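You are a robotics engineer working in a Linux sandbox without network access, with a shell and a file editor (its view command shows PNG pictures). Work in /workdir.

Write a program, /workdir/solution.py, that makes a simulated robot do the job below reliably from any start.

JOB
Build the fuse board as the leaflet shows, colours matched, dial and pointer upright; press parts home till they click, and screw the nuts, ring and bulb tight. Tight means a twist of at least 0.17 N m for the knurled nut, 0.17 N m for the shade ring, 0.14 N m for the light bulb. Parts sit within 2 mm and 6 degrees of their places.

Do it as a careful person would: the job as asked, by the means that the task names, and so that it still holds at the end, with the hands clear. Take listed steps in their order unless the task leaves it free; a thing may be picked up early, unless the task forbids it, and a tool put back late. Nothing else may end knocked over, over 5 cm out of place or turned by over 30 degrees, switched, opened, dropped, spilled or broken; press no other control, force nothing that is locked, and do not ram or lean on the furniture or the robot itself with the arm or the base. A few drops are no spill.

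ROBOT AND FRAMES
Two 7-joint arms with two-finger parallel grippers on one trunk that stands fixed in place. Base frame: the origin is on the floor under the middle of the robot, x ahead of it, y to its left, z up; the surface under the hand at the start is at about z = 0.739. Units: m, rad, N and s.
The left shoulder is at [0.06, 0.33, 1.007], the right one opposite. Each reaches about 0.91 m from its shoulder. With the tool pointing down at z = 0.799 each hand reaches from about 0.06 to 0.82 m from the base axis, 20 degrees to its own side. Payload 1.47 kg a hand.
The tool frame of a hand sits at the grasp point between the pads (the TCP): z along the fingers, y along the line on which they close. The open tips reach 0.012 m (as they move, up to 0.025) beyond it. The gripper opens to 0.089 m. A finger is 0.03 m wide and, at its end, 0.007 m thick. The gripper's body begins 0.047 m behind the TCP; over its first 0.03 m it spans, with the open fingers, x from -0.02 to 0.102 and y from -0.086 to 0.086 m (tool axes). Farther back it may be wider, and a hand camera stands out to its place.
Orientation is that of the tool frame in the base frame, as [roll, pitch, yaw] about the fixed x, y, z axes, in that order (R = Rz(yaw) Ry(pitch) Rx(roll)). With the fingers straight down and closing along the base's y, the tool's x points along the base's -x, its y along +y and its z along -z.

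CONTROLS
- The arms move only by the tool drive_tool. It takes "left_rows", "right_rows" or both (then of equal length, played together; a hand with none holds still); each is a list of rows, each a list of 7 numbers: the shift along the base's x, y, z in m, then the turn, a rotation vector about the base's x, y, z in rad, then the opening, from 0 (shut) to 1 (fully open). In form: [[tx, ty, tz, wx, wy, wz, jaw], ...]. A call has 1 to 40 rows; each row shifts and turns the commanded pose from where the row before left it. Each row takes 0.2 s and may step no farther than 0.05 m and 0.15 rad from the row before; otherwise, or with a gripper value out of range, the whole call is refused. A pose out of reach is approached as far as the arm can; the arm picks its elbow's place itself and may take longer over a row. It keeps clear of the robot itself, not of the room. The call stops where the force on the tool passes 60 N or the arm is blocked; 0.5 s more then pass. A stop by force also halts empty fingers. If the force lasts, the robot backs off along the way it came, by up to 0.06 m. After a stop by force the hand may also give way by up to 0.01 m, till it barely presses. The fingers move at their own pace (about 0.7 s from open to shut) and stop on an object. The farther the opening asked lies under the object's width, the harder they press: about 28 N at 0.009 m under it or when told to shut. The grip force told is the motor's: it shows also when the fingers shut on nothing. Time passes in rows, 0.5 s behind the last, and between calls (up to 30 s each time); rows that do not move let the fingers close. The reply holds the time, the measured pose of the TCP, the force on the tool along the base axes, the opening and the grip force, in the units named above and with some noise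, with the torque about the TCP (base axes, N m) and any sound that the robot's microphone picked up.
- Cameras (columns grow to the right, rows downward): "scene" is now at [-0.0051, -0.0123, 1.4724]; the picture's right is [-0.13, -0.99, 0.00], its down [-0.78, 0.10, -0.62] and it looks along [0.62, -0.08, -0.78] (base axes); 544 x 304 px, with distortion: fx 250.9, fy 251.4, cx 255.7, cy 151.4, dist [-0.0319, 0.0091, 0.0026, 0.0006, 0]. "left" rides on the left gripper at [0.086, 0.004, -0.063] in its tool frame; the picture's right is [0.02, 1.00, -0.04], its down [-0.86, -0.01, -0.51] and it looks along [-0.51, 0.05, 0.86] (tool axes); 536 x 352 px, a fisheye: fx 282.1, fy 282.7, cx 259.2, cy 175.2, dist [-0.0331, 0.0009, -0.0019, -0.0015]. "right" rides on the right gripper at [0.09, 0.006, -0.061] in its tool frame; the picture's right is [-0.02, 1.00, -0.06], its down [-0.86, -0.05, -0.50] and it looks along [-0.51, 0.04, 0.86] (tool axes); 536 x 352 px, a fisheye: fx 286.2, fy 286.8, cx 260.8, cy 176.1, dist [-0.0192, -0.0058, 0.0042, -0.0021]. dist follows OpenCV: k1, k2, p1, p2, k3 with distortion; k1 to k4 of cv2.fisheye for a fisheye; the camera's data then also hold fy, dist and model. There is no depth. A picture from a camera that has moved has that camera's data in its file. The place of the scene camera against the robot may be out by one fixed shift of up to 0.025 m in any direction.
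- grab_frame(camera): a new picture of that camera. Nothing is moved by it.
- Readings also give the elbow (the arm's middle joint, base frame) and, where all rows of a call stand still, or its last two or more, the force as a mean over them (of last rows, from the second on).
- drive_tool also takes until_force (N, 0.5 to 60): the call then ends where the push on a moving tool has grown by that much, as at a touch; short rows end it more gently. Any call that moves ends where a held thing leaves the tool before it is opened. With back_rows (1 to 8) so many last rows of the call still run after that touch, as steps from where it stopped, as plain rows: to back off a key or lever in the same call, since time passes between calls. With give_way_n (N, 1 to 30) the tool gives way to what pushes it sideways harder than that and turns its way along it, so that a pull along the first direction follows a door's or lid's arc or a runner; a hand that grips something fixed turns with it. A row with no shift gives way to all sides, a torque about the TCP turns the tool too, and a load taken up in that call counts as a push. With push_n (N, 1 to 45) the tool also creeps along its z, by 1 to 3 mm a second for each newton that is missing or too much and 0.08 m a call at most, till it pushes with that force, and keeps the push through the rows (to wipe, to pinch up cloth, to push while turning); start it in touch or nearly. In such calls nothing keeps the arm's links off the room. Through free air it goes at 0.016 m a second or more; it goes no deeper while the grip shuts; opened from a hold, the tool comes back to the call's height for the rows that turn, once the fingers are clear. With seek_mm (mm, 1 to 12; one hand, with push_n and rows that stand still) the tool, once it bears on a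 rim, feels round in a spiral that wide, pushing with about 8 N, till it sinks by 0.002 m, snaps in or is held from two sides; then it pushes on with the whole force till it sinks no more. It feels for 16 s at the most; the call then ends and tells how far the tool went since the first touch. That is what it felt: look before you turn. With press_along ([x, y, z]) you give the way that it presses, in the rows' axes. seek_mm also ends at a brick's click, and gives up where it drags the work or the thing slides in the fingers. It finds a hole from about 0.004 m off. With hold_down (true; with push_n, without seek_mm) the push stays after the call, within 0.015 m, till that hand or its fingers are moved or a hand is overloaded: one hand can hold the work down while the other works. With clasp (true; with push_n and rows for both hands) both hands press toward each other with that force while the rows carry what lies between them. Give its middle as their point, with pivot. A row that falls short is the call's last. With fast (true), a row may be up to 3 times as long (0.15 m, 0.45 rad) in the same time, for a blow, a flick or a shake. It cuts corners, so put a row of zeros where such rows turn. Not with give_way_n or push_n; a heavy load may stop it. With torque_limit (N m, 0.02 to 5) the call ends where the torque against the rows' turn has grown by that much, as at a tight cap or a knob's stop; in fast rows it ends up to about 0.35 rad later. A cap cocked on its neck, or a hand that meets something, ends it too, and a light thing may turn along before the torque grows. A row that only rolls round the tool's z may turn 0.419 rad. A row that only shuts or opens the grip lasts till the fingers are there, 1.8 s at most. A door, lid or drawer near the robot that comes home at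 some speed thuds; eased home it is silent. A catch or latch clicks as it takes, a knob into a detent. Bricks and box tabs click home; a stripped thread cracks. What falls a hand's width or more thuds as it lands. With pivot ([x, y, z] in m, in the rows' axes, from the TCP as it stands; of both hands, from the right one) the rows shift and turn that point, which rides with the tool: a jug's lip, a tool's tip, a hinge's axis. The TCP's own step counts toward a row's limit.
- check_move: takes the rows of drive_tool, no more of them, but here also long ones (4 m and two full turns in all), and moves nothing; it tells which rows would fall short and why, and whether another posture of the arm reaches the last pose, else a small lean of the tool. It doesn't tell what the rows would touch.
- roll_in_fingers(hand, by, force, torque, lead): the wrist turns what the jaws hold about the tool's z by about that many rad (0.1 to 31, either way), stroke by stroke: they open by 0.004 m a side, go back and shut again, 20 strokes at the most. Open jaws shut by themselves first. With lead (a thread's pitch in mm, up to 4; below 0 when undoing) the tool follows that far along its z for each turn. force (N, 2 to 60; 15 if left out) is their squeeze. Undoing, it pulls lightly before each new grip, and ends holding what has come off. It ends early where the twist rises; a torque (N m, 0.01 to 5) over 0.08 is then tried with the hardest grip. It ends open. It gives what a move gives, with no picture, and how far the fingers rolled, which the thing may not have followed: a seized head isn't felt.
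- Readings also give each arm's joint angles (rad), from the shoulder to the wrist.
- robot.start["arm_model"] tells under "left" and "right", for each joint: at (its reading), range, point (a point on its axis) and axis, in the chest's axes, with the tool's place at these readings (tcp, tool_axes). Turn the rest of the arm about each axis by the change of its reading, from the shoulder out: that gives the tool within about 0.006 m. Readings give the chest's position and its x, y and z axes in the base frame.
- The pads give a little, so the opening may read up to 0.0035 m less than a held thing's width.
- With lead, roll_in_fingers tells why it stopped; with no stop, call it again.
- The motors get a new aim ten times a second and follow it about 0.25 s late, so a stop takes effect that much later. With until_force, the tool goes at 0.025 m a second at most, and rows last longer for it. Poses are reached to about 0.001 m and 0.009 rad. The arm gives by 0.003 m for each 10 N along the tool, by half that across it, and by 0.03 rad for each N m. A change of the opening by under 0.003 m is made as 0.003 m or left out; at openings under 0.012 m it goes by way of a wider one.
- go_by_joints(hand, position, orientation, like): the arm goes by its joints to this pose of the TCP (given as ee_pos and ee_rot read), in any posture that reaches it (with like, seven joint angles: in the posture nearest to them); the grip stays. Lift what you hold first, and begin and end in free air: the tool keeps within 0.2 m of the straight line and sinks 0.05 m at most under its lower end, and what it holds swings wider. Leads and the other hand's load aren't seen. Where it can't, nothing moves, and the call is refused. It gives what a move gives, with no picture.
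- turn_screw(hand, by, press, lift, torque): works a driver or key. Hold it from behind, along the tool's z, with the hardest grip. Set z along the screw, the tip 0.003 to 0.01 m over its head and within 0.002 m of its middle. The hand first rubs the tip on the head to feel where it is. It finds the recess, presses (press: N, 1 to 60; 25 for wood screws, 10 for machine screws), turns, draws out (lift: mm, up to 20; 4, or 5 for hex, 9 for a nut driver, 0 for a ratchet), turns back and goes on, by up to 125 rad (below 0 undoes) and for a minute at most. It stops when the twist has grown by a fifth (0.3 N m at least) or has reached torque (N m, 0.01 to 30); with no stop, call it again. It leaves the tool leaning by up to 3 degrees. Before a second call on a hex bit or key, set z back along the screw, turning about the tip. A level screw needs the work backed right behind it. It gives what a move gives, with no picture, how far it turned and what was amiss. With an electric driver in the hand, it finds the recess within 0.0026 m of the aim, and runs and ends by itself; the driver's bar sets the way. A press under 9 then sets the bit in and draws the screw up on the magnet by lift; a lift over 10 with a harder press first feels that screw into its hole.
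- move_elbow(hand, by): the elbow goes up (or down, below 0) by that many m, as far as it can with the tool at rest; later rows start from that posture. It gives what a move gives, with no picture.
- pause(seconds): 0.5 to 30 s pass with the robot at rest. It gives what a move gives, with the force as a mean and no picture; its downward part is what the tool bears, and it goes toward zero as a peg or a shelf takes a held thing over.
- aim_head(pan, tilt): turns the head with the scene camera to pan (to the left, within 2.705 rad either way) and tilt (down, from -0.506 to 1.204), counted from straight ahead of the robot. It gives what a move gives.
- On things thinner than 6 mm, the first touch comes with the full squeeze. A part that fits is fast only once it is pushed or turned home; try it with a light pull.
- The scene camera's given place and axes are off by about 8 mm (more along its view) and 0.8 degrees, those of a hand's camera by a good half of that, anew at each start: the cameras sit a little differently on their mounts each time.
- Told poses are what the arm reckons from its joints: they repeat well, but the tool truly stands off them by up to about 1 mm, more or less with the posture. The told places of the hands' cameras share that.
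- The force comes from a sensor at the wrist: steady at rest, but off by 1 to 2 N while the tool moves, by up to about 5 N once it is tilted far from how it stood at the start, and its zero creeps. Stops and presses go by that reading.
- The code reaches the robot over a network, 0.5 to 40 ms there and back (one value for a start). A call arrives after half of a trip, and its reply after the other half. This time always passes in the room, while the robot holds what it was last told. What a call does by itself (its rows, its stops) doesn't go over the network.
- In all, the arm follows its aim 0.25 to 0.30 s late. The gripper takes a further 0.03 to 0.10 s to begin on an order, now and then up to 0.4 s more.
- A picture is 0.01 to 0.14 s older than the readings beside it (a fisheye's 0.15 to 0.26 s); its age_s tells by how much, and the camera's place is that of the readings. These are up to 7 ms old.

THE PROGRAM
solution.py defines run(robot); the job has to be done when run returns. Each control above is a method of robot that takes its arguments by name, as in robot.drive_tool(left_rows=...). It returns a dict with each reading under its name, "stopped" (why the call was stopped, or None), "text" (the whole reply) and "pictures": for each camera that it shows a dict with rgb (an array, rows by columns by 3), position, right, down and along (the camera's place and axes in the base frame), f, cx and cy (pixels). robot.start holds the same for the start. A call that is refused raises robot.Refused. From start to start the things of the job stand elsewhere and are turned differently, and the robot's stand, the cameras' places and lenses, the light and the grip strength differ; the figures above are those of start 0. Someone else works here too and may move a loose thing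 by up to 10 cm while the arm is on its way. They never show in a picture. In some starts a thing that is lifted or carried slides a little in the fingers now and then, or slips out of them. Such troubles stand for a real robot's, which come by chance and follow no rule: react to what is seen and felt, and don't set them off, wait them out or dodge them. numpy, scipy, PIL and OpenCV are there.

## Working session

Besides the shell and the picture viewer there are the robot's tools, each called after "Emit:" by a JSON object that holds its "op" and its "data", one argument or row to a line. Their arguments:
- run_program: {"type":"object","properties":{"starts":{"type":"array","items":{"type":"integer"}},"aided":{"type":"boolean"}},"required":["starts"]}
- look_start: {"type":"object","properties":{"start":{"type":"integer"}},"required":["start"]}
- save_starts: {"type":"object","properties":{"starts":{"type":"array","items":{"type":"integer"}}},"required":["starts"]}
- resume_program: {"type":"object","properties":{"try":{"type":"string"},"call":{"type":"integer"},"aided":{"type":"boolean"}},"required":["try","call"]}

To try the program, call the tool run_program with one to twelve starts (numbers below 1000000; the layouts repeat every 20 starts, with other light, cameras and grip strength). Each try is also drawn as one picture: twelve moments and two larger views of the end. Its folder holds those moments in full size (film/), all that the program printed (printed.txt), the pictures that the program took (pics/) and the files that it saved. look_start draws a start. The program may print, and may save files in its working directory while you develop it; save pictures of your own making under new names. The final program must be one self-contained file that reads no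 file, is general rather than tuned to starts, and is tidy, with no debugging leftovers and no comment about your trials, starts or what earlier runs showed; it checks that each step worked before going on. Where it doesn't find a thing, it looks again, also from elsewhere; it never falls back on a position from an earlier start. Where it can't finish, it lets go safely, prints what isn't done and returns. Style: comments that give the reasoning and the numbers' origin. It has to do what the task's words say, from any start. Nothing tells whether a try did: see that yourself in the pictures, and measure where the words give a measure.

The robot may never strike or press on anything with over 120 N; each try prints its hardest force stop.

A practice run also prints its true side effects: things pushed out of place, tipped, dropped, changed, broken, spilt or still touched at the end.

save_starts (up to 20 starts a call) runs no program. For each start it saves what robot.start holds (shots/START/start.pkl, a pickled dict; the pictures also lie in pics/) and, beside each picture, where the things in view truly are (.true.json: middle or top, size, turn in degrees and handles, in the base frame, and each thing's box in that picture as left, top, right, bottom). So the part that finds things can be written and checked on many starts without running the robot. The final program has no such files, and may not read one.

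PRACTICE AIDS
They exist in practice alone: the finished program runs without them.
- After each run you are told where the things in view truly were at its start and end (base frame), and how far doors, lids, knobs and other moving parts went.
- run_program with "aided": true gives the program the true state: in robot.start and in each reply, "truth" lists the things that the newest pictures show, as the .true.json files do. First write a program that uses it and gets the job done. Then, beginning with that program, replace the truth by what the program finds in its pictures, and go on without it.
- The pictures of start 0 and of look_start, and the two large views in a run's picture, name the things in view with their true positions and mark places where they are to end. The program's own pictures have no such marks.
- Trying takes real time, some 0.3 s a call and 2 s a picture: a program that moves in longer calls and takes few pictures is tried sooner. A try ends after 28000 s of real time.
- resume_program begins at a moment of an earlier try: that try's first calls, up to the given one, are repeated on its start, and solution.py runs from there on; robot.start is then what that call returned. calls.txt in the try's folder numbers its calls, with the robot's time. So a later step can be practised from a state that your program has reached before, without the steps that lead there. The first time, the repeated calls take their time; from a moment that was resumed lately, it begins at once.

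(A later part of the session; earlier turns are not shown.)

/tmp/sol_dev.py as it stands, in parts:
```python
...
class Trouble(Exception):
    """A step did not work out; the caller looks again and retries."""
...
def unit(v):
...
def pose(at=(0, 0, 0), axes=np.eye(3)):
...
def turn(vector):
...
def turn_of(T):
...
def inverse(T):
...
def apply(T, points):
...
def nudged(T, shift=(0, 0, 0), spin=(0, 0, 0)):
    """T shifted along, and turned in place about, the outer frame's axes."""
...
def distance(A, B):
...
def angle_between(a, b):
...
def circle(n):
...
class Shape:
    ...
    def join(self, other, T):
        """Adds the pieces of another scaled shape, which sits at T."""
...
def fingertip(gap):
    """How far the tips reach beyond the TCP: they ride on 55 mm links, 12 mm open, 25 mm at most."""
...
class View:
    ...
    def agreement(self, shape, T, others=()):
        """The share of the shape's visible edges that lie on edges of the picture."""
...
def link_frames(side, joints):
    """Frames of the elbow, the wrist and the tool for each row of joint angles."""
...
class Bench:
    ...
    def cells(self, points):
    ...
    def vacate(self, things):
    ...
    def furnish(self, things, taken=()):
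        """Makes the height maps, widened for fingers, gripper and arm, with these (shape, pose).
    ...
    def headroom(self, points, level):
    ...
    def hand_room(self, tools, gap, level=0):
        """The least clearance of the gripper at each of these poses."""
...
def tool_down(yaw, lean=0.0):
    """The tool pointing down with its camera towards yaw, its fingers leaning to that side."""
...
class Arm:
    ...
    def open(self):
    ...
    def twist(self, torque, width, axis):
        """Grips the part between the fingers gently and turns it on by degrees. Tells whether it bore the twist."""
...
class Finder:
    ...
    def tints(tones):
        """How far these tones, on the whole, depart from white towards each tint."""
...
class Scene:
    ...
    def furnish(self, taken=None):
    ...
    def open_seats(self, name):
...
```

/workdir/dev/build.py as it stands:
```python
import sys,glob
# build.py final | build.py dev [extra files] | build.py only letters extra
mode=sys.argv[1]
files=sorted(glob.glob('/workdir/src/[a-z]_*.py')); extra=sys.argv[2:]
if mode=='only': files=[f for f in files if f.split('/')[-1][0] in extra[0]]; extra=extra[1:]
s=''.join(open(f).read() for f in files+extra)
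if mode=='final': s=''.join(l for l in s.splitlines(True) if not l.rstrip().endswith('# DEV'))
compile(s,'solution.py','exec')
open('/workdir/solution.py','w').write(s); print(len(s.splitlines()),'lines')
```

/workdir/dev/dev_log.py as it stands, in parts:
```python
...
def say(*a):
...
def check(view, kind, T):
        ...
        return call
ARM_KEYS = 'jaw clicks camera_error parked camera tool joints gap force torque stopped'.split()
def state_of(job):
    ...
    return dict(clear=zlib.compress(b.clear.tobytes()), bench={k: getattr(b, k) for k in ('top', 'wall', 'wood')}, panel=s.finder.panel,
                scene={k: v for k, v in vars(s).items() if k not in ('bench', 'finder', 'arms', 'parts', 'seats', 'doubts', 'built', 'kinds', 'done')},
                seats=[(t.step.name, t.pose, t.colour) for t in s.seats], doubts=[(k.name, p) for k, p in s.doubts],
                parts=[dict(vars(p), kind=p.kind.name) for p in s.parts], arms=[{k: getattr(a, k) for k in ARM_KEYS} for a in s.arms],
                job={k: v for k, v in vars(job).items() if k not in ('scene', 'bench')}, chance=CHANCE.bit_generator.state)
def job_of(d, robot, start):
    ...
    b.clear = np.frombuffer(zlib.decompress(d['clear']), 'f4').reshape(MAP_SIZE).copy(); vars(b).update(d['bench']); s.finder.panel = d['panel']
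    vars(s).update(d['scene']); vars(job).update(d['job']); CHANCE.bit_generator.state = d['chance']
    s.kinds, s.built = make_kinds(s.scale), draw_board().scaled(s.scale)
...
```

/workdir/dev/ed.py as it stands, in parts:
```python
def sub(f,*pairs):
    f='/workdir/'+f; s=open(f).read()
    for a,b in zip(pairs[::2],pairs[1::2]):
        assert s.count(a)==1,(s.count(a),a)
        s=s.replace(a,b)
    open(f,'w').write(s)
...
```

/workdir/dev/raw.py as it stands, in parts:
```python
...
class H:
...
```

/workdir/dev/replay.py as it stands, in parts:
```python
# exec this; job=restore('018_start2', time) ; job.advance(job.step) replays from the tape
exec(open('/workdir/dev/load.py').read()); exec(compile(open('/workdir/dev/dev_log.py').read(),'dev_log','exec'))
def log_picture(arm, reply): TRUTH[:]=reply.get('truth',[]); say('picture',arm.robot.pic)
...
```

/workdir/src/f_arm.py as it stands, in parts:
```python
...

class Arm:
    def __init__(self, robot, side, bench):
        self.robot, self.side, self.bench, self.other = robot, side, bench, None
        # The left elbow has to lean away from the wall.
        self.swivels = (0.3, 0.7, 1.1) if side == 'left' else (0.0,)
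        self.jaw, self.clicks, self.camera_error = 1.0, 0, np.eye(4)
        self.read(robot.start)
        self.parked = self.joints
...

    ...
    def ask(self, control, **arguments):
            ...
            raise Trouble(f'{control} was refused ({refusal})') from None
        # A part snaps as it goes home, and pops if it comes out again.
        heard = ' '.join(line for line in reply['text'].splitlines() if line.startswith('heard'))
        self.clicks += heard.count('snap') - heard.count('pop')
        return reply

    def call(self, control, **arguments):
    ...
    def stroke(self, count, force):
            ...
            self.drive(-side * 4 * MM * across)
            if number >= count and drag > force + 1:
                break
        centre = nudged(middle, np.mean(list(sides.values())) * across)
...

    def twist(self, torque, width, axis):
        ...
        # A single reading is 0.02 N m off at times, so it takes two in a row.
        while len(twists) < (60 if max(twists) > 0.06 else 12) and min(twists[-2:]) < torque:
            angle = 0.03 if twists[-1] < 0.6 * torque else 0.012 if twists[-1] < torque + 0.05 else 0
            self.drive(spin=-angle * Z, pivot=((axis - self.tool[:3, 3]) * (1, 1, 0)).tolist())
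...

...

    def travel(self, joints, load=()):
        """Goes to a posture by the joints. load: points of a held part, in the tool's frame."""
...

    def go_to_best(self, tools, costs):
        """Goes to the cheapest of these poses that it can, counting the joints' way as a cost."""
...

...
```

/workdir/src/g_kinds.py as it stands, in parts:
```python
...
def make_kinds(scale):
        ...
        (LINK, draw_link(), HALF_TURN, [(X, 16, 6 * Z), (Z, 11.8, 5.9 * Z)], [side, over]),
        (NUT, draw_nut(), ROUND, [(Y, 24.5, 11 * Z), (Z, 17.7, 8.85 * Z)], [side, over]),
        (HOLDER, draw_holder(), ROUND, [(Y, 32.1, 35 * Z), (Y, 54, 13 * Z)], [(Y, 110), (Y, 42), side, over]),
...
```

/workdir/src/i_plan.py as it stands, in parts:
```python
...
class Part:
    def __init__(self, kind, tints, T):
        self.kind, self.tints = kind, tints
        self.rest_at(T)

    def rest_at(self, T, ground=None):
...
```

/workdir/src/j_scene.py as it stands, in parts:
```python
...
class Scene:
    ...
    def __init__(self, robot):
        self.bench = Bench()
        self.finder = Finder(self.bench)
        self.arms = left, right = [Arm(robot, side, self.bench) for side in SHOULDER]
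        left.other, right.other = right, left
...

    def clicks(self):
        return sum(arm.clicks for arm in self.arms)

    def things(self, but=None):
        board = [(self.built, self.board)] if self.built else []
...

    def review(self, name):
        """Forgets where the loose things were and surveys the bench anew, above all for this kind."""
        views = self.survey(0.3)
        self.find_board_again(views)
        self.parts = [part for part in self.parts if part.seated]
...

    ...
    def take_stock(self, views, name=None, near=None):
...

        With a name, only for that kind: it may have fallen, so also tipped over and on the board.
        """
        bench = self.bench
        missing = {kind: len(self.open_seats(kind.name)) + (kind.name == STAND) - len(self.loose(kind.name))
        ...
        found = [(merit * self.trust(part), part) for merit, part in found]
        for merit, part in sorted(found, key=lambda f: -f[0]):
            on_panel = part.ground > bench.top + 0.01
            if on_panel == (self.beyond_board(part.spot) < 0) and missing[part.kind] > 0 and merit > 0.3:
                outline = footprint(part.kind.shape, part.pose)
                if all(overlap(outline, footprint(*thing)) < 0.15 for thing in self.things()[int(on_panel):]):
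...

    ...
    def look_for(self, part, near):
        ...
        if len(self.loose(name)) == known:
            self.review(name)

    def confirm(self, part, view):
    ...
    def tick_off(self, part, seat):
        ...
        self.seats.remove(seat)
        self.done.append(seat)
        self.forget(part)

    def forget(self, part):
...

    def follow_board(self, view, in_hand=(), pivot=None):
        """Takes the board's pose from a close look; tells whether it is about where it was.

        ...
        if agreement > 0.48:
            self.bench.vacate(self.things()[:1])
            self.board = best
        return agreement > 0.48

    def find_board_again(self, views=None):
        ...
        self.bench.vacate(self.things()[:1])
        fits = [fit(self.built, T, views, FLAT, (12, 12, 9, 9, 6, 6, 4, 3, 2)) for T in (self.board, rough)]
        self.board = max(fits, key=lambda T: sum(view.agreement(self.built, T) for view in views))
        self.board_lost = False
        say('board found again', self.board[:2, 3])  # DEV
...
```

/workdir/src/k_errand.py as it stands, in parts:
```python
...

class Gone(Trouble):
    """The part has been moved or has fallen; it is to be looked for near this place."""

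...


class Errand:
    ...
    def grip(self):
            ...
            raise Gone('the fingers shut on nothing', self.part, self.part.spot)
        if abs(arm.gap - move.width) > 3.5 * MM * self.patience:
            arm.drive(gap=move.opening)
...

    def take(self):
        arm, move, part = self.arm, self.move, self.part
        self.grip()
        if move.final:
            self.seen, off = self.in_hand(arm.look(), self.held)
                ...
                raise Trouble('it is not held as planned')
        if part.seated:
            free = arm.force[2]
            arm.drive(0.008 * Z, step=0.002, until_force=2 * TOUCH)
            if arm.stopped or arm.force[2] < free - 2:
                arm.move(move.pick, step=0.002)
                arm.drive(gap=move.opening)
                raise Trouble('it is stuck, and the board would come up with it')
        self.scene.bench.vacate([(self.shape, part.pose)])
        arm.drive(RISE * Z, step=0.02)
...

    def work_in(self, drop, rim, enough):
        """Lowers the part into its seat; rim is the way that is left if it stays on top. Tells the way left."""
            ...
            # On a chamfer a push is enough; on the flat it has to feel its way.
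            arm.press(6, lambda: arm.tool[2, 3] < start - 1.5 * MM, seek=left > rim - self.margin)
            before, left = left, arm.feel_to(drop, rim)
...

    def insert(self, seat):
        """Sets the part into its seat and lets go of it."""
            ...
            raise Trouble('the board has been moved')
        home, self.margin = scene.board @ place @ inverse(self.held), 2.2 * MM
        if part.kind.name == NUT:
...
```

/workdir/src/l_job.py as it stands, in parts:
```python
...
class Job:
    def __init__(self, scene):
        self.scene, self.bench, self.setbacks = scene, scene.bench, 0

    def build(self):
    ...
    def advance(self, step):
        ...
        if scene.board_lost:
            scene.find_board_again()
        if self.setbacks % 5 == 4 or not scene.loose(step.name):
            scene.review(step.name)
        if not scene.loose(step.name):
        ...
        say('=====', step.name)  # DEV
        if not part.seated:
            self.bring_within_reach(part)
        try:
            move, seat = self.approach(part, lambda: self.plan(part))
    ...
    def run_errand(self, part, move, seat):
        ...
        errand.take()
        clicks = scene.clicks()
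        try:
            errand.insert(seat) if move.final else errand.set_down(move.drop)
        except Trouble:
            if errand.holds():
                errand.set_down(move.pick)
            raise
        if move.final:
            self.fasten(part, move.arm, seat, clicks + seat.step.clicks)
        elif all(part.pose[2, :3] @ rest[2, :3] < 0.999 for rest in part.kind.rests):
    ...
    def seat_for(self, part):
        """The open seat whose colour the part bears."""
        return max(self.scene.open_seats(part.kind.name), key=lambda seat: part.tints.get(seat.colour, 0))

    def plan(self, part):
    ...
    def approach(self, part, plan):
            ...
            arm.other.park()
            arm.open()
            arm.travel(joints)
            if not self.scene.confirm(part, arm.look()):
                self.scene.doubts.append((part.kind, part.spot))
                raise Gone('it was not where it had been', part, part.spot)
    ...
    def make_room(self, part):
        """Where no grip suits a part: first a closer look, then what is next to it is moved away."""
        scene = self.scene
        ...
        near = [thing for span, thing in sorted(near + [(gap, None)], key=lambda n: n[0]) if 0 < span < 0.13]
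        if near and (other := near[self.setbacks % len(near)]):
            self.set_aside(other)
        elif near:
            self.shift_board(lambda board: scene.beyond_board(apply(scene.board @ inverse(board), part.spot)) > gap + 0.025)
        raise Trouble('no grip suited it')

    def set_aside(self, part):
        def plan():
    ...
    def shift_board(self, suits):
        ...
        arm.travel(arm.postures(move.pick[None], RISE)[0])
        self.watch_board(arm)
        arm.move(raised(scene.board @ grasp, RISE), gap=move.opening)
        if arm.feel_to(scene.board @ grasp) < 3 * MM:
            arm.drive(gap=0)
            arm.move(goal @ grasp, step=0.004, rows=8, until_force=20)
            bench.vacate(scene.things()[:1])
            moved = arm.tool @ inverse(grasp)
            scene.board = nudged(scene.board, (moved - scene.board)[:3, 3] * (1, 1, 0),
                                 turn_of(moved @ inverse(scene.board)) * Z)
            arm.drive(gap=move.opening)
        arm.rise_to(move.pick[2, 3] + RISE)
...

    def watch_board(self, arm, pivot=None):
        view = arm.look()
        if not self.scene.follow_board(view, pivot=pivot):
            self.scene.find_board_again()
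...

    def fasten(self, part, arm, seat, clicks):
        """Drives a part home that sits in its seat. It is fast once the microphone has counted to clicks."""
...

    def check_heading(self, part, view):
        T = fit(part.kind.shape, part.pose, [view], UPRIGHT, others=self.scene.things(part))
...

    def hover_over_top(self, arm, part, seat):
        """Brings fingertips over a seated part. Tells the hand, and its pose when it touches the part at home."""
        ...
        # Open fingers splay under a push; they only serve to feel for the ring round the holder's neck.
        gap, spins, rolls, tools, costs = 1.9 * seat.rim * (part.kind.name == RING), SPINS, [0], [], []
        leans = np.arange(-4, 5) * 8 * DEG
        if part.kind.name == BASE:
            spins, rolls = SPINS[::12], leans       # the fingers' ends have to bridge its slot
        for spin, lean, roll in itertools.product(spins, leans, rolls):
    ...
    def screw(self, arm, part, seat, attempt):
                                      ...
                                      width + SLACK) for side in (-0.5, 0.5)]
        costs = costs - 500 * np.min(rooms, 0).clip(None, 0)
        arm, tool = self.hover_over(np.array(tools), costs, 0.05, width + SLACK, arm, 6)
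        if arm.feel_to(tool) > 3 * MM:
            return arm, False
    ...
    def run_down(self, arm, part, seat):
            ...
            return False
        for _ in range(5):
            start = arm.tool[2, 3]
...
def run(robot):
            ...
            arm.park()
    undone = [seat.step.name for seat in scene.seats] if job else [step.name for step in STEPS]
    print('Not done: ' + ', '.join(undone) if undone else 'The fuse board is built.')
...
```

```bash
cd /workdir && cp -r src /tmp/src_030 && cd dev && python3 - <<'EOF'
from ed import *
sub('src/f_arm.py',
"""        self.jaw, self.clicks, self.camera_error = 1.0, 0, np.eye(4)
""","""        self.jaw, self.camera_error = 1.0, np.eye(4)
""",
"""class Arm:
    def __init__(self, robot, side, bench):
        self.robot, self.side, self.bench, self.other = robot, side, bench, None
""","""class Ear:
    \"\"\"A part snaps as it goes home, and pops if it comes out again.\"\"\"

    def __init__(self):
        self.clicks = 0         # beyond those of the finished parts; below 0, one of them is loose
        self.popped_at = None

    def hear(self, reply, tool):
        heard = ' '.join(line for line in reply['text'].splitlines() if line.startswith('heard'))
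        self.clicks += heard.count('snap') - heard.count('pop')
        if 'pop' in heard:
            self.popped_at = tool


class Arm:
    def __init__(self, robot, side, bench, ear):
        self.robot, self.side, self.bench, self.ear, self.other = robot, side, bench, ear, None
""",
"""        # A part snaps as it goes home, and pops if it comes out again.
        heard = ' '.join(line for line in reply['text'].splitlines() if line.startswith('heard'))
        self.clicks += heard.count('snap') - heard.count('pop')
        return reply
""","""        self.ear.hear(reply, self.tool)
        return reply
""",
"""            if number >= count and drag > force + 1:
""","""            if (number >= count and drag > force + 1) or self.ear.clicks < 0:
""",
"""        while len(twists) < (60 if max(twists) > 0.06 else 12) and min(twists[-2:]) < torque:
""","""        while len(twists) < (60 if max(twists) > 0.06 else 12) and min(twists[-2:]) < torque and self.ear.clicks >= 0:
""")
between('src/f_arm.py','    def travel(self','    def go_to_best','''    def swing_to(self, joints):
        """Goes straight by the joints. What the robot refuses as a whole, it mostly takes in short pieces."""
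        def accepted(q):
            T = link_frames(self.side, q)[2][0]
            try:
                self.call('go_by_joints', hand=self.side, position=T[:3, 3].tolist(), like=q.tolist(),
                          orientation=Rotation.from_matrix(T[:3, :3]).as_euler('xyz').tolist())
            except Trouble:
                return False
            if self.stopped:
                raise Trouble('the way was cut short')
            return True

        if not accepted(joints):
            pieces = np.linspace(self.joints, joints, 2 + int(np.abs(joints - self.joints).max() / 0.35))[1:]
            if not [accepted(q) for q in pieces][-1] and np.abs(joints - self.joints).max() < 0.45:
                self.reach(link_frames(self.side, joints)[2][0], until_force=3 * TOUCH)
        if np.abs(joints - self.joints).max() >= 0.45:
            raise Trouble('the arm did not get there')

    def travel(self, joints, load=()):
        """Goes to a posture on a clear way. load: points of a held part, in the tool's frame."""
        start = self.joints
        for stops in itertools.islice(self.routes(joints, load), 3):
            with contextlib.suppress(Trouble):
                for q in [*stops, joints]:
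                    self.swing_to(q)
                    if len(load) and self.gap < 5 * MM:
                        break
                else:
                    return
            if self.joints is not start:
                raise Trouble('the way was cut short')
        raise Trouble('there is no clear way')

''')
sub('src/g_kinds.py',"(Z, 17.7, 8.85 * Z)], [side, over]),","(Z, 17.7, 8.85 * Z)], [side, over, (Y, 43)]),")
sub('src/j_scene.py',
"""        self.bench = Bench()
""","""        self.bench, self.ear = Bench(), Ear()
""",
"Arm(robot, side, self.bench) for","Arm(robot, side, self.bench, self.ear) for",
"""    def clicks(self):
        return sum(arm.clicks for arm in self.arms)

""","",
"""    def review(self, name):""","""    def review(self, name, views=()):""",
"        views = self.survey(0.3)\n","        views = [*views, *self.survey(0.3)]\n",
"            self.review(name)\n","            self.review(name, views)\n",
"""        With a name, only for that kind: it may have fallen, so also tipped over and on the board.
""","""        With a name, only for that kind: it may have fallen, so also tipped over and on the board.
        Grain and shadows pass for a part up to a merit of 0.5, so less only counts as the best of the whole bench.
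""",
"""        for merit, part in sorted(found, key=lambda f: -f[0]):
            on_panel = part.ground > bench.top + 0.01
            if on_panel == (self.beyond_board(part.spot) < 0) and missing[part.kind] > 0 and merit > 0.3:
""","""        least = 0.3 if near is None else 0.5
        for merit, part in sorted(found, key=lambda f: -f[0]):
            on_panel = part.ground > bench.top + 0.01
            if on_panel == (self.beyond_board(part.spot) < 0) and missing[part.kind] > 0 and merit > least:
""",
"""        self.done.append(seat)
""","""        self.done.append(seat)
        self.ear.clicks = 0
""")
sub('src/i_plan.py',
"""        self.kind, self.tints = kind, tints
""","""        self.kind, self.tints = kind, tints
        self.caught = False     # by its thread or clips: lifting it would take the board along
""")
# ---- errand
sub('src/k_errand.py',
"""        if abs(arm.gap - move.width) > 3.5 * MM * self.patience:""",
"""        if abs(arm.gap - move.width) > (2 if move.final else 4) * MM * self.patience:""",
"""    def take(self):
        arm, move, part = self.arm, self.move, self.part
        self.grip()
""","""    def is_caught(self, free):
        \"\"\"Tries the held part with a light pull; free is the upward force on the hand in the air.\"\"\"
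        for pulls in range(1, 6):
            self.arm.drive(1.5 * MM * Z, rows=2)
            if self.arm.force[2] < free - 2:
                self.arm.drive(-min(pulls, 2) * 1.5 * MM * Z)
                return True
        return False

    def take(self):
        arm, move, part = self.arm, self.move, self.part
        free = arm.force[2]
        self.grip()
""",
"""        if part.seated:
            free = arm.force[2]
            arm.drive(0.008 * Z, step=0.002, until_force=2 * TOUCH)
            if arm.stopped or arm.force[2] < free - 2:
                arm.move(move.pick, step=0.002)
                arm.drive(gap=move.opening)
                raise Trouble('it is stuck, and the board would come up with it')
""","""        if part.seated and self.is_caught(free):
            part.caught = True
            arm.drive(gap=move.opening)
            raise Trouble('it is caught in its seat')
""",
"seek=left > rim - self.margin)","seek=left > rim - CHAMFER)",
"""class Gone(Trouble):""","""CHAMFER = 2.2 * MM      # a part that is deeper than this has found its seat


class Gone(Trouble):""")
between('src/k_errand.py',"        home, self.margin = scene.board",None,'''        place = scene.board @ place
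        home = place @ inverse(self.held)
        arm.reach(raised(home, seat.entry + 0.012))
        left = self.thread_on(home) if part.kind.name == NUT else self.work_in(home, seat)
        say('insert left %.1f of %.1f' % (left / MM, seat.entry / MM))  # DEV
        self.check_hold()
        if not (part.caught if part.kind.name == NUT else left < seat.entry - CHAMFER):
            arm.rise_to(home[2, 3] + RISE)
            raise Trouble('it did not go in')
        arm.drive(gap=self.move.width + SLACK / 2)
        part.rest_at(raised(place, min(left, THREAD) if seat.let_go else left), place[2, 3] + seat.floor)
''')
between('src/k_errand.py',"    def work_in","    def insert",'''    def work_in(self, home, seat):
        """Lowers the part into its seat. Tells how far above home it stays."""
        arm, goal, rim = self.arm, raised(home, seat.let_go), seat.entry - seat.let_go
        left = arm.feel_to(goal, rim + 0.004)
        for _ in range(4):
            start = arm.tool[2, 3]
            if left < (3 * MM if seat.let_go else rim - 4 * MM) or not self.holds():
                break
            # On a chamfer a push is enough; on the flat it has to feel its way.
            arm.press(6, lambda: arm.tool[2, 3] < start - 1.5 * MM, seek=left > rim - CHAMFER)
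            before, left = left, arm.feel_to(goal, rim)
            say('worked from %.1f to %.1f' % (before / MM, left / MM))  # DEV
            if left > before - MM:
                break
        return seat.let_go + left

    def thread_on(self, home):
        """Starts the nut on its stud with a short turn. It hardly sinks by that, so a pull has to tell."""
        arm, above = self.arm, self.arm.tool
        for aside in np.vstack([0 * X, 1.8 * MM * circle(6)[[0, 2, 4, 1, 3, 5]]]):
            arm.reach(nudged(raised(home, (above - home)[2, 3]), aside))
            free, left = arm.force[2], arm.feel_to(nudged(home, aside), 0.012)
            arm.drive(-2 * MM * Z, -0.5 * Z, pivot=(arm.tool[:3, :3] @ self.held[:3, 3]).tolist())
            self.part.caught = self.is_caught(free)
            say('thread', aside / MM, 'left %.1f' % (left / MM), self.part.caught)  # DEV
            if self.part.caught or not self.holds():
                break
        return left

''')
EOF
cat ../src/k_errand.py | sed -n '/def insert/,$p'
```

```text
    def insert(self, seat):
        """Sets the part into its seat and lets go of it."""
        arm, scene, part = self.arm, self.scene, self.part
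        self.carry(self.move.drop)
        view, place = arm.look(), inverse(scene.board) @ self.move.drop @ self.move.held
        self.check_hold()
        if self.in_hand(view, self.seen)[1] > 3 * self.patience:
            raise Trouble('it has slid in the fingers')
        if not scene.follow_board(view, [(self.shape, arm.tool @ self.held)]):
            scene.board_lost = True
            raise Trouble('the board has been moved')
        place = scene.board @ place
        home = place @ inverse(self.held)
        arm.reach(raised(home, seat.entry + 0.012))
        left = self.thread_on(home) if part.kind.name == NUT else self.work_in(home, seat)
        say('insert left %.1f of %.1f' % (left / MM, seat.entry / MM))  # DEV
        self.check_hold()
        if not (part.caught if part.kind.name == NUT else left < seat.entry - CHAMFER):
            arm.rise_to(home[2, 3] + RISE)
            raise Trouble('it did not go in')
        arm.drive(gap=self.move.width + SLACK / 2)
        part.rest_at(raised(place, min(left, THREAD) if seat.let_go else left), place[2, 3] + seat.floor)
```

```bash
cd /workdir/dev && python3 - <<'EOF'
from ed import *
sub('src/k_errand.py',"for pulls in range(1, 6):","for _ in range(5):","self.arm.drive(-min(pulls, 2) * 1.5 * MM * Z)","self.arm.drive(-1.5 * MM * Z)")
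sub('src/l_job.py',
"""        if not part.seated:
            self.bring_within_reach(part)
""","""        if part.caught:
            return self.fasten(part, None, self.seat_for(part))
        if not part.seated:
            self.bring_within_reach(part)
""",
"""        clicks = scene.clicks()
        try:""","""        try:""",
"""            if errand.holds():
                errand.set_down(move.pick)
""","""            errand.check_hold()
            errand.set_down(move.pick)
""",
"self.fasten(part, move.arm, seat, clicks + seat.step.clicks)","self.fasten(part, move.arm, seat)",
'''        """The open seat whose colour the part bears."""
        return max(self.scene.open_seats(part.kind.name), key=lambda seat: part.tints.get(seat.colour, 0))
''','''        """The open seat whose colour the part bears, or the one that has caught it."""
        seats = self.scene.open_seats(part.kind.name)
        if part.caught:
            return min(seats, key=lambda seat: distance(self.scene.board @ seat.pose, part.pose))
        return max(seats, key=lambda seat: part.tints.get(seat.colour, 0))
''',
"""        costs = costs - 500 * np.min(rooms, 0).clip(None, 0)
""","""        costs = costs - 500 * np.min(rooms, 0).clip(None, 0)
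        scene.furnish()
""")
EOF
grep -n "def draw_holder" -A14 ../src/b_shapes.py; grep -n "def fingertip" -A6 ../src/*.py; grep -n "class Shape" -A45 ../src/b_shapes.py | head -80; grep -n "PANEL_TOP\b.*=\|_AT\b.*=\|^WAYS" ../src/b_shapes.py
```

```text
255:def draw_holder():
256-    s = Shape().turned([(17, 0), (17, 9)], WHITE).turned([(27, 9), (27, 17.2), (26.3, 18)], WHITE)
257-    return s.turned([(16.1, 18), (16, 47)], WHITE).hole((0, 0, 47), 13.7)
258-
259-
260-def draw_ring():
261-    return Shape(2).turned([(21.2, 0), (21.3, 15.6)], BROWN).bore(16.7, 15.6, BROWN)
262-
263-
264-def draw_bulb():
265-    globe = [(22.6 * np.cos(a), 51 + 22.6 * np.sin(a)) for a in np.arange(-20, 90, 14) * DEG]
266-    s = Shape().turned([(9.2, 0), (12.7, 2.4), (12.7, 19)], STEEL)
267-    return s.turned([(13, 19), (14.3, 25)], WHITE).turned([(14.3, 25), *globe], WHITE)
268-
269-
../src/c_view.py:9:def fingertip(gap):
../src/c_view.py-10-    """How far the tips reach beyond the TCP: they ride on 55 mm links, 12 mm open, 25 mm at most."""
../src/c_view.py-11-    return np.sqrt(0.055 ** 2 - (gap / 2 - 0.009) ** 2) - 0.030
../src/c_view.py-12-
../src/c_view.py-13-
../src/c_view.py-14-def sample(image, pixels):
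../src/c_view.py-15-    """Bilinear values at an array of (column, row); zero outside the picture."""
10:class Shape:
11-    """A union of convex pieces, with samples of its edges (to fit) and skin (to compare colours).
12-
13-    An edge sample is: point, tangent, the normals of both faces, radius of its rounding, length,
14-    weight when it is no outline, piece. A skin sample is: point, normal, area, paint, piece.
15-    """
16-
17-    def __init__(self, step=2.5):
18-        self.step, self.edges, self.skin, self.hulls, self.corners = step, [], [], [], []
19-
20-    def _add(self, table, points, *columns):
21-        columns = [np.broadcast_to(c, (len(points), np.shape(c)[-1] if np.ndim(c) else 1))
22-                   for c in (*columns, len(self.hulls) - 1)]
23-        table.append(np.hstack([points, *columns]))
24-
25-    def _line(self, a, b, n1, n2, radius, weight):
26-        points = spread(a, b, self.step)
27-        length = np.linalg.norm(b - a) / len(points)
28-        self._add(self.edges, points, unit(b - a), n1, n2, radius, length, weight)
29-
30-    def _rim(self, middle, r, n1, n2, weight):
31-        out = circle(max(10, int(2 * np.pi * r / self.step)))
32-        self._add(self.edges, middle + r * out, cross(Z, out), n1[0] * out + n1[1] * Z,
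33-                  n2[0] * out + n2[1] * Z, 0, 2 * np.pi * r / len(out), weight)
34-
35-    def _face(self, middle, u, v, normal, paint):
36-        step = 1.4 * self.step
37-        points = (middle + spread(-u, u, step)[:, None] + spread(-v, v, step)).reshape(-1, 3)
38-        self._add(self.skin, points, normal, 4 * np.linalg.norm(cross(u, v)) / len(points), paint)
39-
40-    def _paint(self, inside, paint):
41-        for samples in self.skin:
42-            samples[inside(samples[:, :3]), 7] = paint
43-
44-    def box(self, width, length, z0, z1, paint, radius=0.0, y=0.0):
45-        middle, half = np.array([0, y, (z0 + z1) / 2]), np.array([width, length, z1 - z0]) / 2
46-        normals = np.vstack([np.eye(3), -np.eye(3)])
47-        self.hulls.append(np.c_[normals, normals @ middle + np.r_[half, half]])
48-        self.corners.append(middle + half * list(itertools.product((-1, 1), repeat=3)))
49-        for a, b, c in ((X, Y, Z), (Y, Z, X), (Z, X, Y)):
50-            for s in (-1, 1):
51-                self._face(middle + s * a * half, b * half, c * half, s * a, paint)
52-                for t in (-1, 1):
53-                    at, way = middle + (s * b + t * c) * (half - radius), a * (half - radius)
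54-                    self._line(at - way, at + way, s * b, t * c, radius, 0)
55-        return self
165:BOARD_SIZE, PANEL_TOP = (330, 220), 40
166:WAYS = (-55, 0, 55)
168:METER_AT, KNOB_AT, HOLDER_AT, NEUTRAL_AT = (-118, 55), (-118, -40), (120, 62), (120, -44)
169:BUSHES_AT = ((-28, -86), (28, -86))
170:STUDS_AT = ((120, -12), (120, -76))
180:        s.hole((*at, PANEL_TOP), r, weight=0)
```

```bash
cd /workdir/dev && python3 - <<'EOF'
from ed import *
sub('src/j_scene.py',
"""            self.bench.vacate(self.things()[:1])
            self.board = best
""","""            self.move_board(best)
""",
"""        self.bench.vacate(self.things()[:1])
        fits = [""","""        fits = [""",
"""        self.board = max(fits, key=lambda T: sum(view.agreement(self.built, T) for view in views))
""","""        self.move_board(max(fits, key=lambda T: sum(view.agreement(self.built, T) for view in views)))
""",
"""    def follow_board(self""","""    def move_board(self, T):
        self.bench.vacate(self.things()[:1])
        for part in self.parts:
            if part.ground > self.bench.top + 0.01:
                part.pose = T @ inverse(self.board) @ part.pose
        self.board = T

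    def follow_board(self""")
sub('src/l_job.py',
"""        self.scene, self.bench, self.setbacks = scene, scene.bench, 0
""","""        self.scene, self.bench, self.ear = scene, scene.bench, scene.ear
        self.setbacks, self.faults = 0, []
""",
"""            scene.find_board_again()
        if self.setbacks % 5""","""            scene.find_board_again()
        self.mend()
        if self.setbacks % 5""",
"self.fasten(part, None, self.seat_for(part))","self.fasten(part, self.hand_over(part.spot), self.seat_for(part))",
"self.fasten(part, move.arm, seat)","self.fasten(part, move.arm, seat, part.caught and self.run_down(move.arm, part, seat))",
"""            bench.vacate(scene.things()[:1])
            moved = arm.tool @ inverse(grasp)
            scene.board = nudged(scene.board, (moved - scene.board)[:3, 3] * (1, 1, 0),
                                 turn_of(moved @ inverse(scene.board)) * Z)
""","""            moved = arm.tool @ inverse(grasp)
            scene.move_board(nudged(scene.board, (moved - scene.board)[:3, 3] * (1, 1, 0),
                                    turn_of(moved @ inverse(scene.board)) * Z))
""",
'''        """Where no grip suits a part: first a closer look, then what is next to it is moved away."""''',
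'''        """Where no grip suits a part: first a closer look, then it or what is next to it is moved away."""''',
"""        if near and (other := near[self.setbacks % len(near)]):
            self.set_aside(other)
        elif near:
""","""        if gap < 0 or not near or self.setbacks % 4 == 3:
            self.sweep(part)
        elif other := near[self.setbacks % len(near)]:
            self.set_aside(other)
        else:
""",
"""    def set_aside(self, part):""",'''    def sweep(self, part):
        """Pushes a part out into the open with the shut fingertips."""
        bench, level = self.bench, part.ground - self.bench.top
        self.scene.furnish(part)
        outline = apply(part.pose, part.kind.shape.outer) - part.spot
        core, height = part.spot + 0.5 * outline * (1, 1, 0) + 3 * MM * Z, 0.3 * outline[:, 2].max()
        room = cv2.distanceTransform((bench.maps[0] < level + 3 * MM).astype('u1'), cv2.DIST_L2, 5) * CELL
        room = room.clip(None, 0.05) * (bench.maps[0] > level - 3 * MM)      # not off the panel's edge
        tools, shifts, costs = [], [], []
        for spin in SPINS:
            path = np.multiply.outer(np.arange(1, 11) * 0.01, way := spin[:3, 0])
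            worth = room[tuple(bench.cells(part.spot + path + 0.005 * way).T)]
            worth *= np.cumprod(bench.headroom(core + path[:, None], 0).min(1) > 0)
            # The shut fingers push with their edges, 15 mm from the middle, or with their backs.
            for quarter, lean in itertools.product(range(4), np.arange(-2, 3) * 15 * DEG):
                start = part.spot + ((outline @ way).min() - (0.019, 0.014)[quarter % 2]) * way
                tools.append(pose(start + (height + 0.015 * abs(lean)) * Z) @ spin
                             @ tool_down(quarter * np.pi / 2, lean) @ pose(-fingertip(0) * Z))
                shifts.append(path[worth.argmax()])
                hand = bench.hand_room(np.array([nudged(tools[-1], k * shifts[-1]) for k in (0, 0.3, 0.6, 1)]), 0)
                costs.append(abs(lean) - 100 * worth.max() - 200 * min(0, hand.min()) + CHANCE.random())
        self.scene.furnish()
        arm, tool = self.hover_over(np.array(tools), np.array(costs), RISE, 0, self.hand_over(part.spot))
        shift = shifts[np.abs(tools - tool).sum((1, 2)).argmin()]
        say('SWEEP', shift / MM, 'lean %.0f' % (angle_between(tool[:3, 2], -Z) / DEG))  # DEV
        arm.feel_to(tool, 0.03)
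        arm.drive(2 * MM * Z * bool(arm.stopped))
        arm.drive(shift, step=0.004, until_force=TOUCH)
        arm.drive(-4 * MM * unit(shift))
        raise Gone('it had to be pushed into the open', part, part.spot + shift)

    def set_aside(self, part):''',
"""    def watch_board(self""",'''    def hand_over(self, point):
        """Brings a hand to where its camera sees this point, and tells which."""
        side = self.scene.overlook(point, 0.24).side
        return next(arm for arm in self.scene.arms if arm.side == side)

    def watch_board(self''')
between('src/l_job.py','    def fasten(self','    def check_heading','''    def fasten(self, part, arm, seat, tight=False):
        """Drives a part home that sits in its seat. tight: it has already borne its twist."""
        step, ear = seat.step, self.ear
        for attempt in range(3):
            view = self.stand_back(arm, part)
            if step.pitch and (attempt or not tight):
                arm, tight = self.screw(arm, part, seat, attempt)
                self.stand_back(arm, part)
            arm, top = self.hover_over_top(arm, seat)
            proud = self.feel_top(arm, part, seat, top)
            touch = proud  # DEV
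            if step.clicks and ear.clicks < 1 and -3 * MM < proud < seat.entry:
                if part.kind.symmetry == ONE_WAY:
                    self.check_heading(part, view)
                arm.press(FIRM, lambda: ear.clicks >= 1 or arm.tool[2, 3] < top[2, 3] - 3 * MM)
                proud = self.feel_top(arm, part, seat, top)
            say('PRESS', step.name, 'lean %.0f touch %.1f end %.1f' % (angle_between(top[:3, 2], -Z) / DEG, touch / MM, proud / MM), ear.clicks - step.clicks)  # DEV
            arm.rise_to(top[2, 3] + seat.entry + 0.04)
            # A click is surer than a height, which the arm knows to about 1.5 mm.
            if (tight or not step.pitch) and ear.clicks >= step.clicks and abs(proud) < (2.5, 6)[step.clicks] * MM:
                break
            part.caught |= step.let_go > 0 and proud < THREAD - 2 * MM
            if not -3 * MM < proud < seat.entry + 2 * MM:
                part.caught = False
                raise Trouble('it has left its seat')
        else:
            raise Trouble('it did not go home')
        self.scene.tick_off(part, seat)
        self.setbacks = 0
        say('fastened', step.name, seat.colour)  # DEV

    def stand_back(self, arm, part):
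        """Lifts the hand off a seated part, and sees where the board is by now."""
        arm.rise_to(min(arm.tool[2, 3] + RISE, apply(part.pose, part.kind.shape.outer)[:, 2].max() + 0.06))
        view = self.watch_board(arm, part.pose[:3, 3])
        say('seated', check(view, part.kind, part.pose))  # DEV
        self.mend()
        return view

    def mend(self):
        """Presses home again what was heard to pop out, trying the parts nearest to where that was."""
        scene, ear = self.scene, self.ear
        if ear.clicks >= 0:
            return
        suspects = sorted((seat for seat in scene.done if seat.step.clicks),
                          key=lambda seat: distance(scene.board @ seat.pose, ear.popped_at))
        for seat in suspects[:1 + self.setbacks][:4]:
            arm = self.hand_over(apply(scene.board, seat.pose[:3, 3]))
            self.watch_board(arm)
            say('MEND', seat.step.name)  # DEV
            with contextlib.suppress(Trouble):
                arm, top = (self.straddle_ring if seat.step.name == HOLDER else self.hover_over_top)(arm, seat)
                arm.feel_to(raised(top, -4 * MM))
                arm.drive(gap=0)
                arm.press(FIRM, lambda: ear.clicks >= 0 or arm.tool[2, 3] < top[2, 3] - 3 * MM)
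                arm.drive(gap=arm.gap + 2 * SLACK * (arm.gap > 5 * MM))
                arm.rise_to(top[2, 3] + 0.11)
                self.watch_board(arm)
            if ear.clicks >= 0:
                return
        if self.setbacks < 3:
            raise Trouble('a fitted part has come loose')
        ear.clicks = 0
        self.faults.append(f'the {suspects[0].step.name} may have come loose')

    def straddle_ring(self, arm, seat):
        """Brings the fingertips over the holder's flange, on either side of the ring that hides the rest of it.

        Tells the hand, and its pose when it touches the flange. It leans far over, to pass the bulb.
        """
        scene, width = self.scene, self.scene.kinds[RING].pinches[0].width
        flange = raised(scene.board @ seat.pose, 18 * scene.scale * MM)
        tools = np.array([flange @ spin @ tool_down(0, lean * DEG) @ pose((0.014, 0, -fingertip(width)))
                          for lean in (56, 64) for spin in SPINS])
        rooms = self.bench.hand_room(raised(tools, 4 * MM), width + 2 * SLACK)
        costs = np.where(rooms > 0, CHANCE.random(len(tools)), np.inf)
        arm, tool = self.hover_over(tools, costs, 0.11, width + 2 * SLACK, arm, 3)
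        arm.feel_to(raised(tool, 7 * MM))
        arm.drive(gap=width + MM)
        return arm, tool

''')
sub('src/l_job.py',
"    def hover_over_top(self, arm, part, seat):","    def hover_over_top(self, arm, seat):",
"1.9 * seat.rim * (part.kind.name == RING)","1.9 * seat.rim * (seat.step.name == RING)",
"        if part.kind.name == BASE:\n            spins","        if seat.step.name == BASE:\n            spins",
"""    def watch_board(self, arm, pivot=None):
""","""    def watch_board(self, arm, pivot=None):
        arm.open()
""",
"""        arm.open()
        self.watch_board(arm)

""","""        self.watch_board(arm)

""",
"[seat.step.name for seat in scene.seats] if job else","[seat.step.name for seat in scene.seats] + job.faults if job else")
sub('dev/dev_log.py',"ARM_KEYS = 'jaw clicks camera_error","ARM_KEYS = 'jaw camera_error",
"'built', 'kinds', 'done')},","'built', 'kinds', 'done', 'ear')}, ear=dict(vars(s.ear)),",
"if k not in ('scene', 'bench')}","if k not in ('scene', 'bench', 'ear')}",
"    vars(s).update(d['scene']);","    vars(s.ear).update(d.get('ear', {})); vars(s).update(d['scene']);")
EOF
cd .. && python3 dev/build.py dev dev/dev_log.py && grep -n "@ call\|knurled nut:" runs/030_start28/printed.txt | tail -40 | head -24; cat dev/replay.py
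```

```text
2572 lines
1208:    @ call 874
1234:knurled nut: there is no clear way; trying again
1237:    @ call 895
1263:knurled nut: there is no clear way; trying again
1266:    @ call 916
1292:knurled nut: there is no clear way; trying again
1295:    @ call 937
1424:    @ call 1040
1453:knurled nut: it slipped out of the fingers; trying again
1454:    @ call 1062
1483:knurled nut: the hand was held up; trying again
1486:    @ call 1084
1549:knurled nut: it was not where it had been; trying again
1550:    @ call 1137
1608:knurled nut: it was not where it had been; trying again
1609:    @ call 1186
1654:knurled nut: it is nowhere to be seen; trying again
1655:    @ call 1225
1764:knurled nut: it was not where it had been; trying again
1765:    @ call 1318
1785:    @ call 1332
1914:knurled nut: it has left its seat; trying again
1917:    @ call 1440
1940:knurled nut: the fingers shut on nothing; trying again
# exec this; job=restore('018_start2', time) ; job.advance(job.step) replays from the tape
exec(open('/workdir/dev/load.py').read()); exec(compile(open('/workdir/dev/dev_log.py').read(),'dev_log','exec'))
def log_picture(arm, reply): TRUTH[:]=reply.get('truth',[]); say('picture',arm.robot.pic)
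class Diverged(Exception): pass
class Tape:
    class Refused(Exception): pass
    def __init__(s,run,items,n): s.run,s.items,s.start,s.pics,s.n=run,[i for i in items if i[0]!='state'],None,None,n
    def __getattr__(s,control):
        def call(**k):
            c,kk,rep=s.items.pop(0); s.n+=1
            if c!=control: raise Diverged((c,control))
            if isinstance(rep,str): raise s.Refused(rep)
            if c=='grab_frame':
                s.pics=s.pics or readlog(f'/workdir/runs/{s.run}/log.pkl'); s.pic=rep; return s.pics[rep][1]
            return rep
        return call
def restore(run,t):
    items=readlog(f'/workdir/runs/{run}/tape.pkl'); i=[i for i,x in enumerate(items) if x[0]=='state' and x[1][1]<=t][-1]
    job=job_of(items[i][2],Tape(run,items[i:],items[i][1][0]),pickle.load(open('/workdir/shots/0/start.pkl','rb')))
    print('restored',items[i][1]); return job,[s for s in STEPS if s.name==items[i][1][2]][0]
```

```bash
cd /workdir && grep -n "@ call\|knurled nut:" runs/030_start28/printed.txt | tail -17; sed -n 1225,1234p runs/030_start28/printed.txt | cut -c1-220; sed -n '1840,1914p' runs/030_start28/printed.txt | grep -v "drive" | cut -c1-200
```

```text
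1940:knurled nut: the fingers shut on nothing; trying again
1942:    @ call 1457
1952:knurled nut: no grip suited it; trying again
1954:    @ call 1464
2008:knurled nut: no grip suited it; trying again
2009:    @ call 1508
2019:knurled nut: no grip suited it; trying again
2020:    @ call 1514
2030:knurled nut: no grip suited it; trying again
2031:    @ call 1520
2042:knurled nut: no grip suited it; trying again
2044:    @ call 1528
2054:knurled nut: no grip suited it; trying again
2055:    @ call 1534
2109:knurled nut: no grip suited it; trying again
2111:    @ call 1579
2121:knurled nut: no grip suited it; trying again
    REFUSED left {'hand': 'left', 'position': [0.5859729904092815, 0.1405090363451911, 0.9378845829426083], 'like': [0.9832066294570466, 0.4163898101324042, -0.7559141084756108, 1.705042266136687, 0.30972646388023556, 1.
    REFUSED left {'hand': 'left', 'position': [0.5859729909242062, 0.14050903668631054, 0.9678845829425999], 'like': [0.9966836925368926, 0.3956305410675783, -0.7820433724951633, 1.6481466755902028, 0.2934319358167981, 1
1208.9 l go_by [411.9, 142.8, 846.6] F [1.0, -1.0, -1.0] g24.8 
1212.4 l drive until_force=4 d=[0.0, -0.6, -71.9] [412.3, 142.3, 774.4] F [1.0, -1.0, -0.7] g24.8 
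1214.2 l drive until_force=4 d=[-0.4, -0.1, -11.7] [411.7, 142.1, 766.9] F [0.9, -0.9, -0.3] g24.8 stopped in row 6 (left hand): FORCE
    set down at 0.2
1215.4 l drive d=[0.0, 0.0, 0.0] [411.8, 142.1, 766.9] F [1.1, -1.0, -0.4] g24.8 
1216.3 l drive d=[0.0, 0.0, 0.0] [411.8, 142.1, 766.9] F [1.1, -1.0, -0.1] g36.6 
1217.6 l drive d=[0.0, 0.0, 79.8] [411.1, 142.8, 847.6] F [1.0, -0.9, -0.5] g36.6 
knurled nut: there is no clear way; trying again
    twists [0.   0.01 0.01 0.01 0.01 0.   0.   0.01 0.01 0.01 0.01]
2071.9 r roll_ by=31 torque=0.23 lead=1.75 [521.6, 137.6, 829.3] F [-1.0, 0.9, 0.4] g0.0 the jaws are shut, and hold nothing fingers rolled: 0.0 strokes: 0 stopped: the jaws are shut, and hold nothing
    SCREW went 0.0 the jaws are shut, and hold nothing
    twists [ 0.    0.    0.    0.    0.    0.    0.    0.    0.   -0.01  0.  ]
    picture 197 real 2202 cpu 200
    board moved [-0.6  0.1] -0.02 agree 0.72
    seated 
2089.2 r go_by [521.0, 138.2, 878.0] F [-0.9, 0.8, 0.2] g88.8 
2096.5 r roll_ by=31 torque=0.23 lead=1.75 [521.5, 138.7, 828.2] F [-0.8, 1.1, 0.5] g0.0 the jaws are shut, and hold nothing fingers rolled: 0.0 strokes: 0 stopped: the jaws are shut, and hold nothing
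    SCREW went 0.0 the jaws are shut, and hold nothing
    twists [0. 0. 0. 0. 0. 0. 0. 0. 0. 0. 0.]
    picture 198 real 2220 cpu 200
    board moved [-0.2  0. ] -0.0 agree 0.66
    seated 
    PRESS knurled nut lean 0 touch -3.2 end -3.2 0
knurled nut: it has left its seat; trying again
```

Emit:
{"op": "resume_program", "data": {
  "try": "030_start28",
  "call": 1457,
  "aided": true
}}

```text
start 28: the program ran to its end; ended at 2148 s after 0 calls; force stops 0; side effects: fb nut2 was dropped, not set down; picture: runs/037_start28/film.png
truly, at the start (base frame, m): fuse board middle [0.594, 0.262, 0.766], turned -88.0 degrees; neutral block middle [0.348, -0.007, 0.74], turned -87.0 degrees; brass link middle [0.344, 0.155, 0.737], turned -57.0 degrees; red-marked fuse base middle [0.546, 0.663, 0.745], turned -112.0 degrees; red-marked fuse carrier middle [0.827, -0.027, 0.744], turned 110.0 degrees; pilot lamp middle [0.751, 0.374, 0.745], turned 152.0 degrees; blue-marked fuse base middle [0.618, 0.514, 0.745], turned -67.0 degrees; blue-marked fuse carrier middle [0.834, 0.565, 0.744], turned -39.0 degrees; pilot lamp middle [0.476, 0.498, 0.745], turned -8.0 degrees; yellow-marked fuse base middle [0.417, 0.404, 0.745], turned 168.0 degrees; yellow-marked fuse carrier middle [0.755, 0.297, 0.744], turned -1.0 degrees; pilot lamp middle [0.483, 0.604, 0.745], turned -56.0 degrees; voltmeter middle [0.585, -0.221, 0.748], turned 65.0 degrees; selector knob middle [0.803, 0.669, 0.742], turned 1.0 degrees; cable bush middle [0.566, 0.031, 0.742], turned -169.0 degrees; cable bush middle [0.495, -0.217, 0.742], turned -51.0 degrees
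truly, at the end (base frame, m): fuse board middle [0.593, 0.262, 0.766], turned -88.0 degrees; neutral block middle [0.554, 0.139, 0.78], turned -88.0 degrees; brass link middle [0.553, 0.14, 0.796], turned -88.0 degrees; red-marked fuse base middle [0.573, 0.317, 0.786], turned 92.0 degrees; red-marked fuse carrier middle [0.878, -0.108, 0.744], turned 105.0 degrees; pilot lamp middle [0.66, 0.32, 0.77], turned 35.0 degrees; blue-marked fuse base middle [0.575, 0.261, 0.786], turned -89.0 degrees; pilot lamp middle [0.662, 0.264, 0.77], turned -140.0 degrees; yellow-marked fuse base middle [0.577, 0.205, 0.785], turned 92.0 degrees; yellow-marked fuse carrier middle [0.577, 0.205, 0.805], turned 92.0 degrees; pilot lamp middle [0.664, 0.208, 0.77], turned -45.0 degrees; voltmeter middle [0.645, 0.383, 0.768], turned -90.0 degrees; selector knob middle [0.55, 0.38, 0.783], turned -89.0 degrees; cable bush middle [0.505, 0.287, 0.77], turned -165.0 degrees; cable bush middle [0.507, 0.23, 0.77], turned 104.0 degrees; knurled nut middle [0.585, 0.14, 0.802], turned -156.0 degrees
```

```bash
cd /workdir && cat dev/lg.sh; ls runs | tail -2; grep -v "drive\|go_by\|^$\|picture\|stroke" runs/037_start28/printed.txt | cut -c1-170 | head -90
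```

```text
# lg.sh run_start : the sayings only
grep -v '^$' /workdir/runs/$1/printed.txt | grep -vE '^ *[0-9]+\.[0-9] [lr] |picture [0-9]' | sed 's/^ *//' | cut -c1-210
036_start22
037_start28
NO STATE
Traceback (most recent call last):
  File "solution.py", line 2566, in run
IndexError: list index out of range
```

```bash
cd /workdir && ls runs/030_start28 runs/037_start28; sed -n '1457p' runs/030_start28/calls.txt; bash dev/lg.sh 030_start28 | grep -n "fastened\|trying\|END" | cut -c1-120 | head -60; grep -rl "dropped" runs/*/*.txt runs/*/*.json 2>/dev/null | head
```

```text
runs/030_start28:
calls.txt
film
film.png
log.pkl
pics
printed.txt
solution.py
tape.pkl

runs/037_start28:
calls.txt
film
film.png
printed.txt
solution.py
1457 2169.1 s go_by_joints
37:fastened cable bush None
50:fastened cable bush None
71:pilot lamp: it has slid in the fingers; trying again
84:fastened pilot lamp red
103:fastened pilot lamp blue
123:fastened pilot lamp yellow
138:fastened selector knob None
152:fastened voltmeter None
166:fastened fuse base yellow
180:fastened fuse base blue
194:fastened fuse base red
202:fuse carrier: the way was cut short; trying again
210:fuse carrier: the way was cut short; trying again
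236:fastened fuse carrier blue
243:fuse carrier: it slipped out of the fingers; trying again
250:fuse carrier: the fingers shut on nothing; trying again
275:fastened fuse carrier red
300:fastened fuse carrier yellow
313:fastened neutral block None
327:fastened brass link None
338:knurled nut: there is no clear way; trying again
349:knurled nut: there is no clear way; trying again
360:knurled nut: there is no clear way; trying again
371:knurled nut: there is no clear way; trying again
397:fastened knurled nut None
405:knurled nut: it slipped out of the fingers; trying again
415:knurled nut: the hand was held up; trying again
426:knurled nut: it was not where it had been; trying again
436:knurled nut: it was not where it had been; trying again
443:knurled nut: it is nowhere to be seen; trying again
460:knurled nut: it was not where it had been; trying again
490:knurled nut: it has left its seat; trying again
498:knurled nut: the fingers shut on nothing; trying again
503:knurled nut: no grip suited it; trying again
514:knurled nut: no grip suited it; trying again
519:knurled nut: no grip suited it; trying again
524:knurled nut: no grip suited it; trying again
529:knurled nut: no grip suited it; trying again
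534:knurled nut: no grip suited it; trying again
545:knurled nut: no grip suited it; trying again
550:knurled nut: no grip suited it; trying again
553:END fuse board [-0.   0.  34.7] yaw 0.0 tilt 0
554:END neutral block [120.4 -42.9  48.5] yaw 0.0 tilt 0
555:END brass link [120.4 -43.9  64.4] yaw 0.0 tilt 0
556:END red-marked fuse base [-55.2 -17.9  53.5] yaw -180.0 tilt 0
557:END red-marked fuse carrier [-55.2 -17.9  72.3] yaw -180.0 tilt 0
558:END pilot lamp [-55.1  68.3  38.6] yaw 123.0 tilt 0
559:END blue-marked fuse base [  0.4 -17.9  53.5] yaw -1.0 tilt 0
560:END blue-marked fuse carrier [  0.4 -17.9  73.3] yaw -180.0 tilt 0
561:END pilot lamp [ 0.4 68.4 38.6] yaw -52.0 tilt 0
562:END yellow-marked fuse base [ 55.9 -17.8  53.5] yaw -180.0 tilt 0
563:END yellow-marked fuse carrier [ 55.9 -17.8  73.3] yaw -180.0 tilt 0
564:END pilot lamp [55.9 68.4 38.6] yaw 43.0 tilt 0
565:END voltmeter [-118.    55.7   36.7] yaw -2.0 tilt 0
566:END selector knob [-118.3  -38.5   51.5] yaw -1.0 tilt 0
567:END cable bush [-27.8 -86.3  38.6] yaw -77.0 tilt 0
568:END cable bush [ 28.7 -86.3  38.6] yaw -168.0 tilt 0
```

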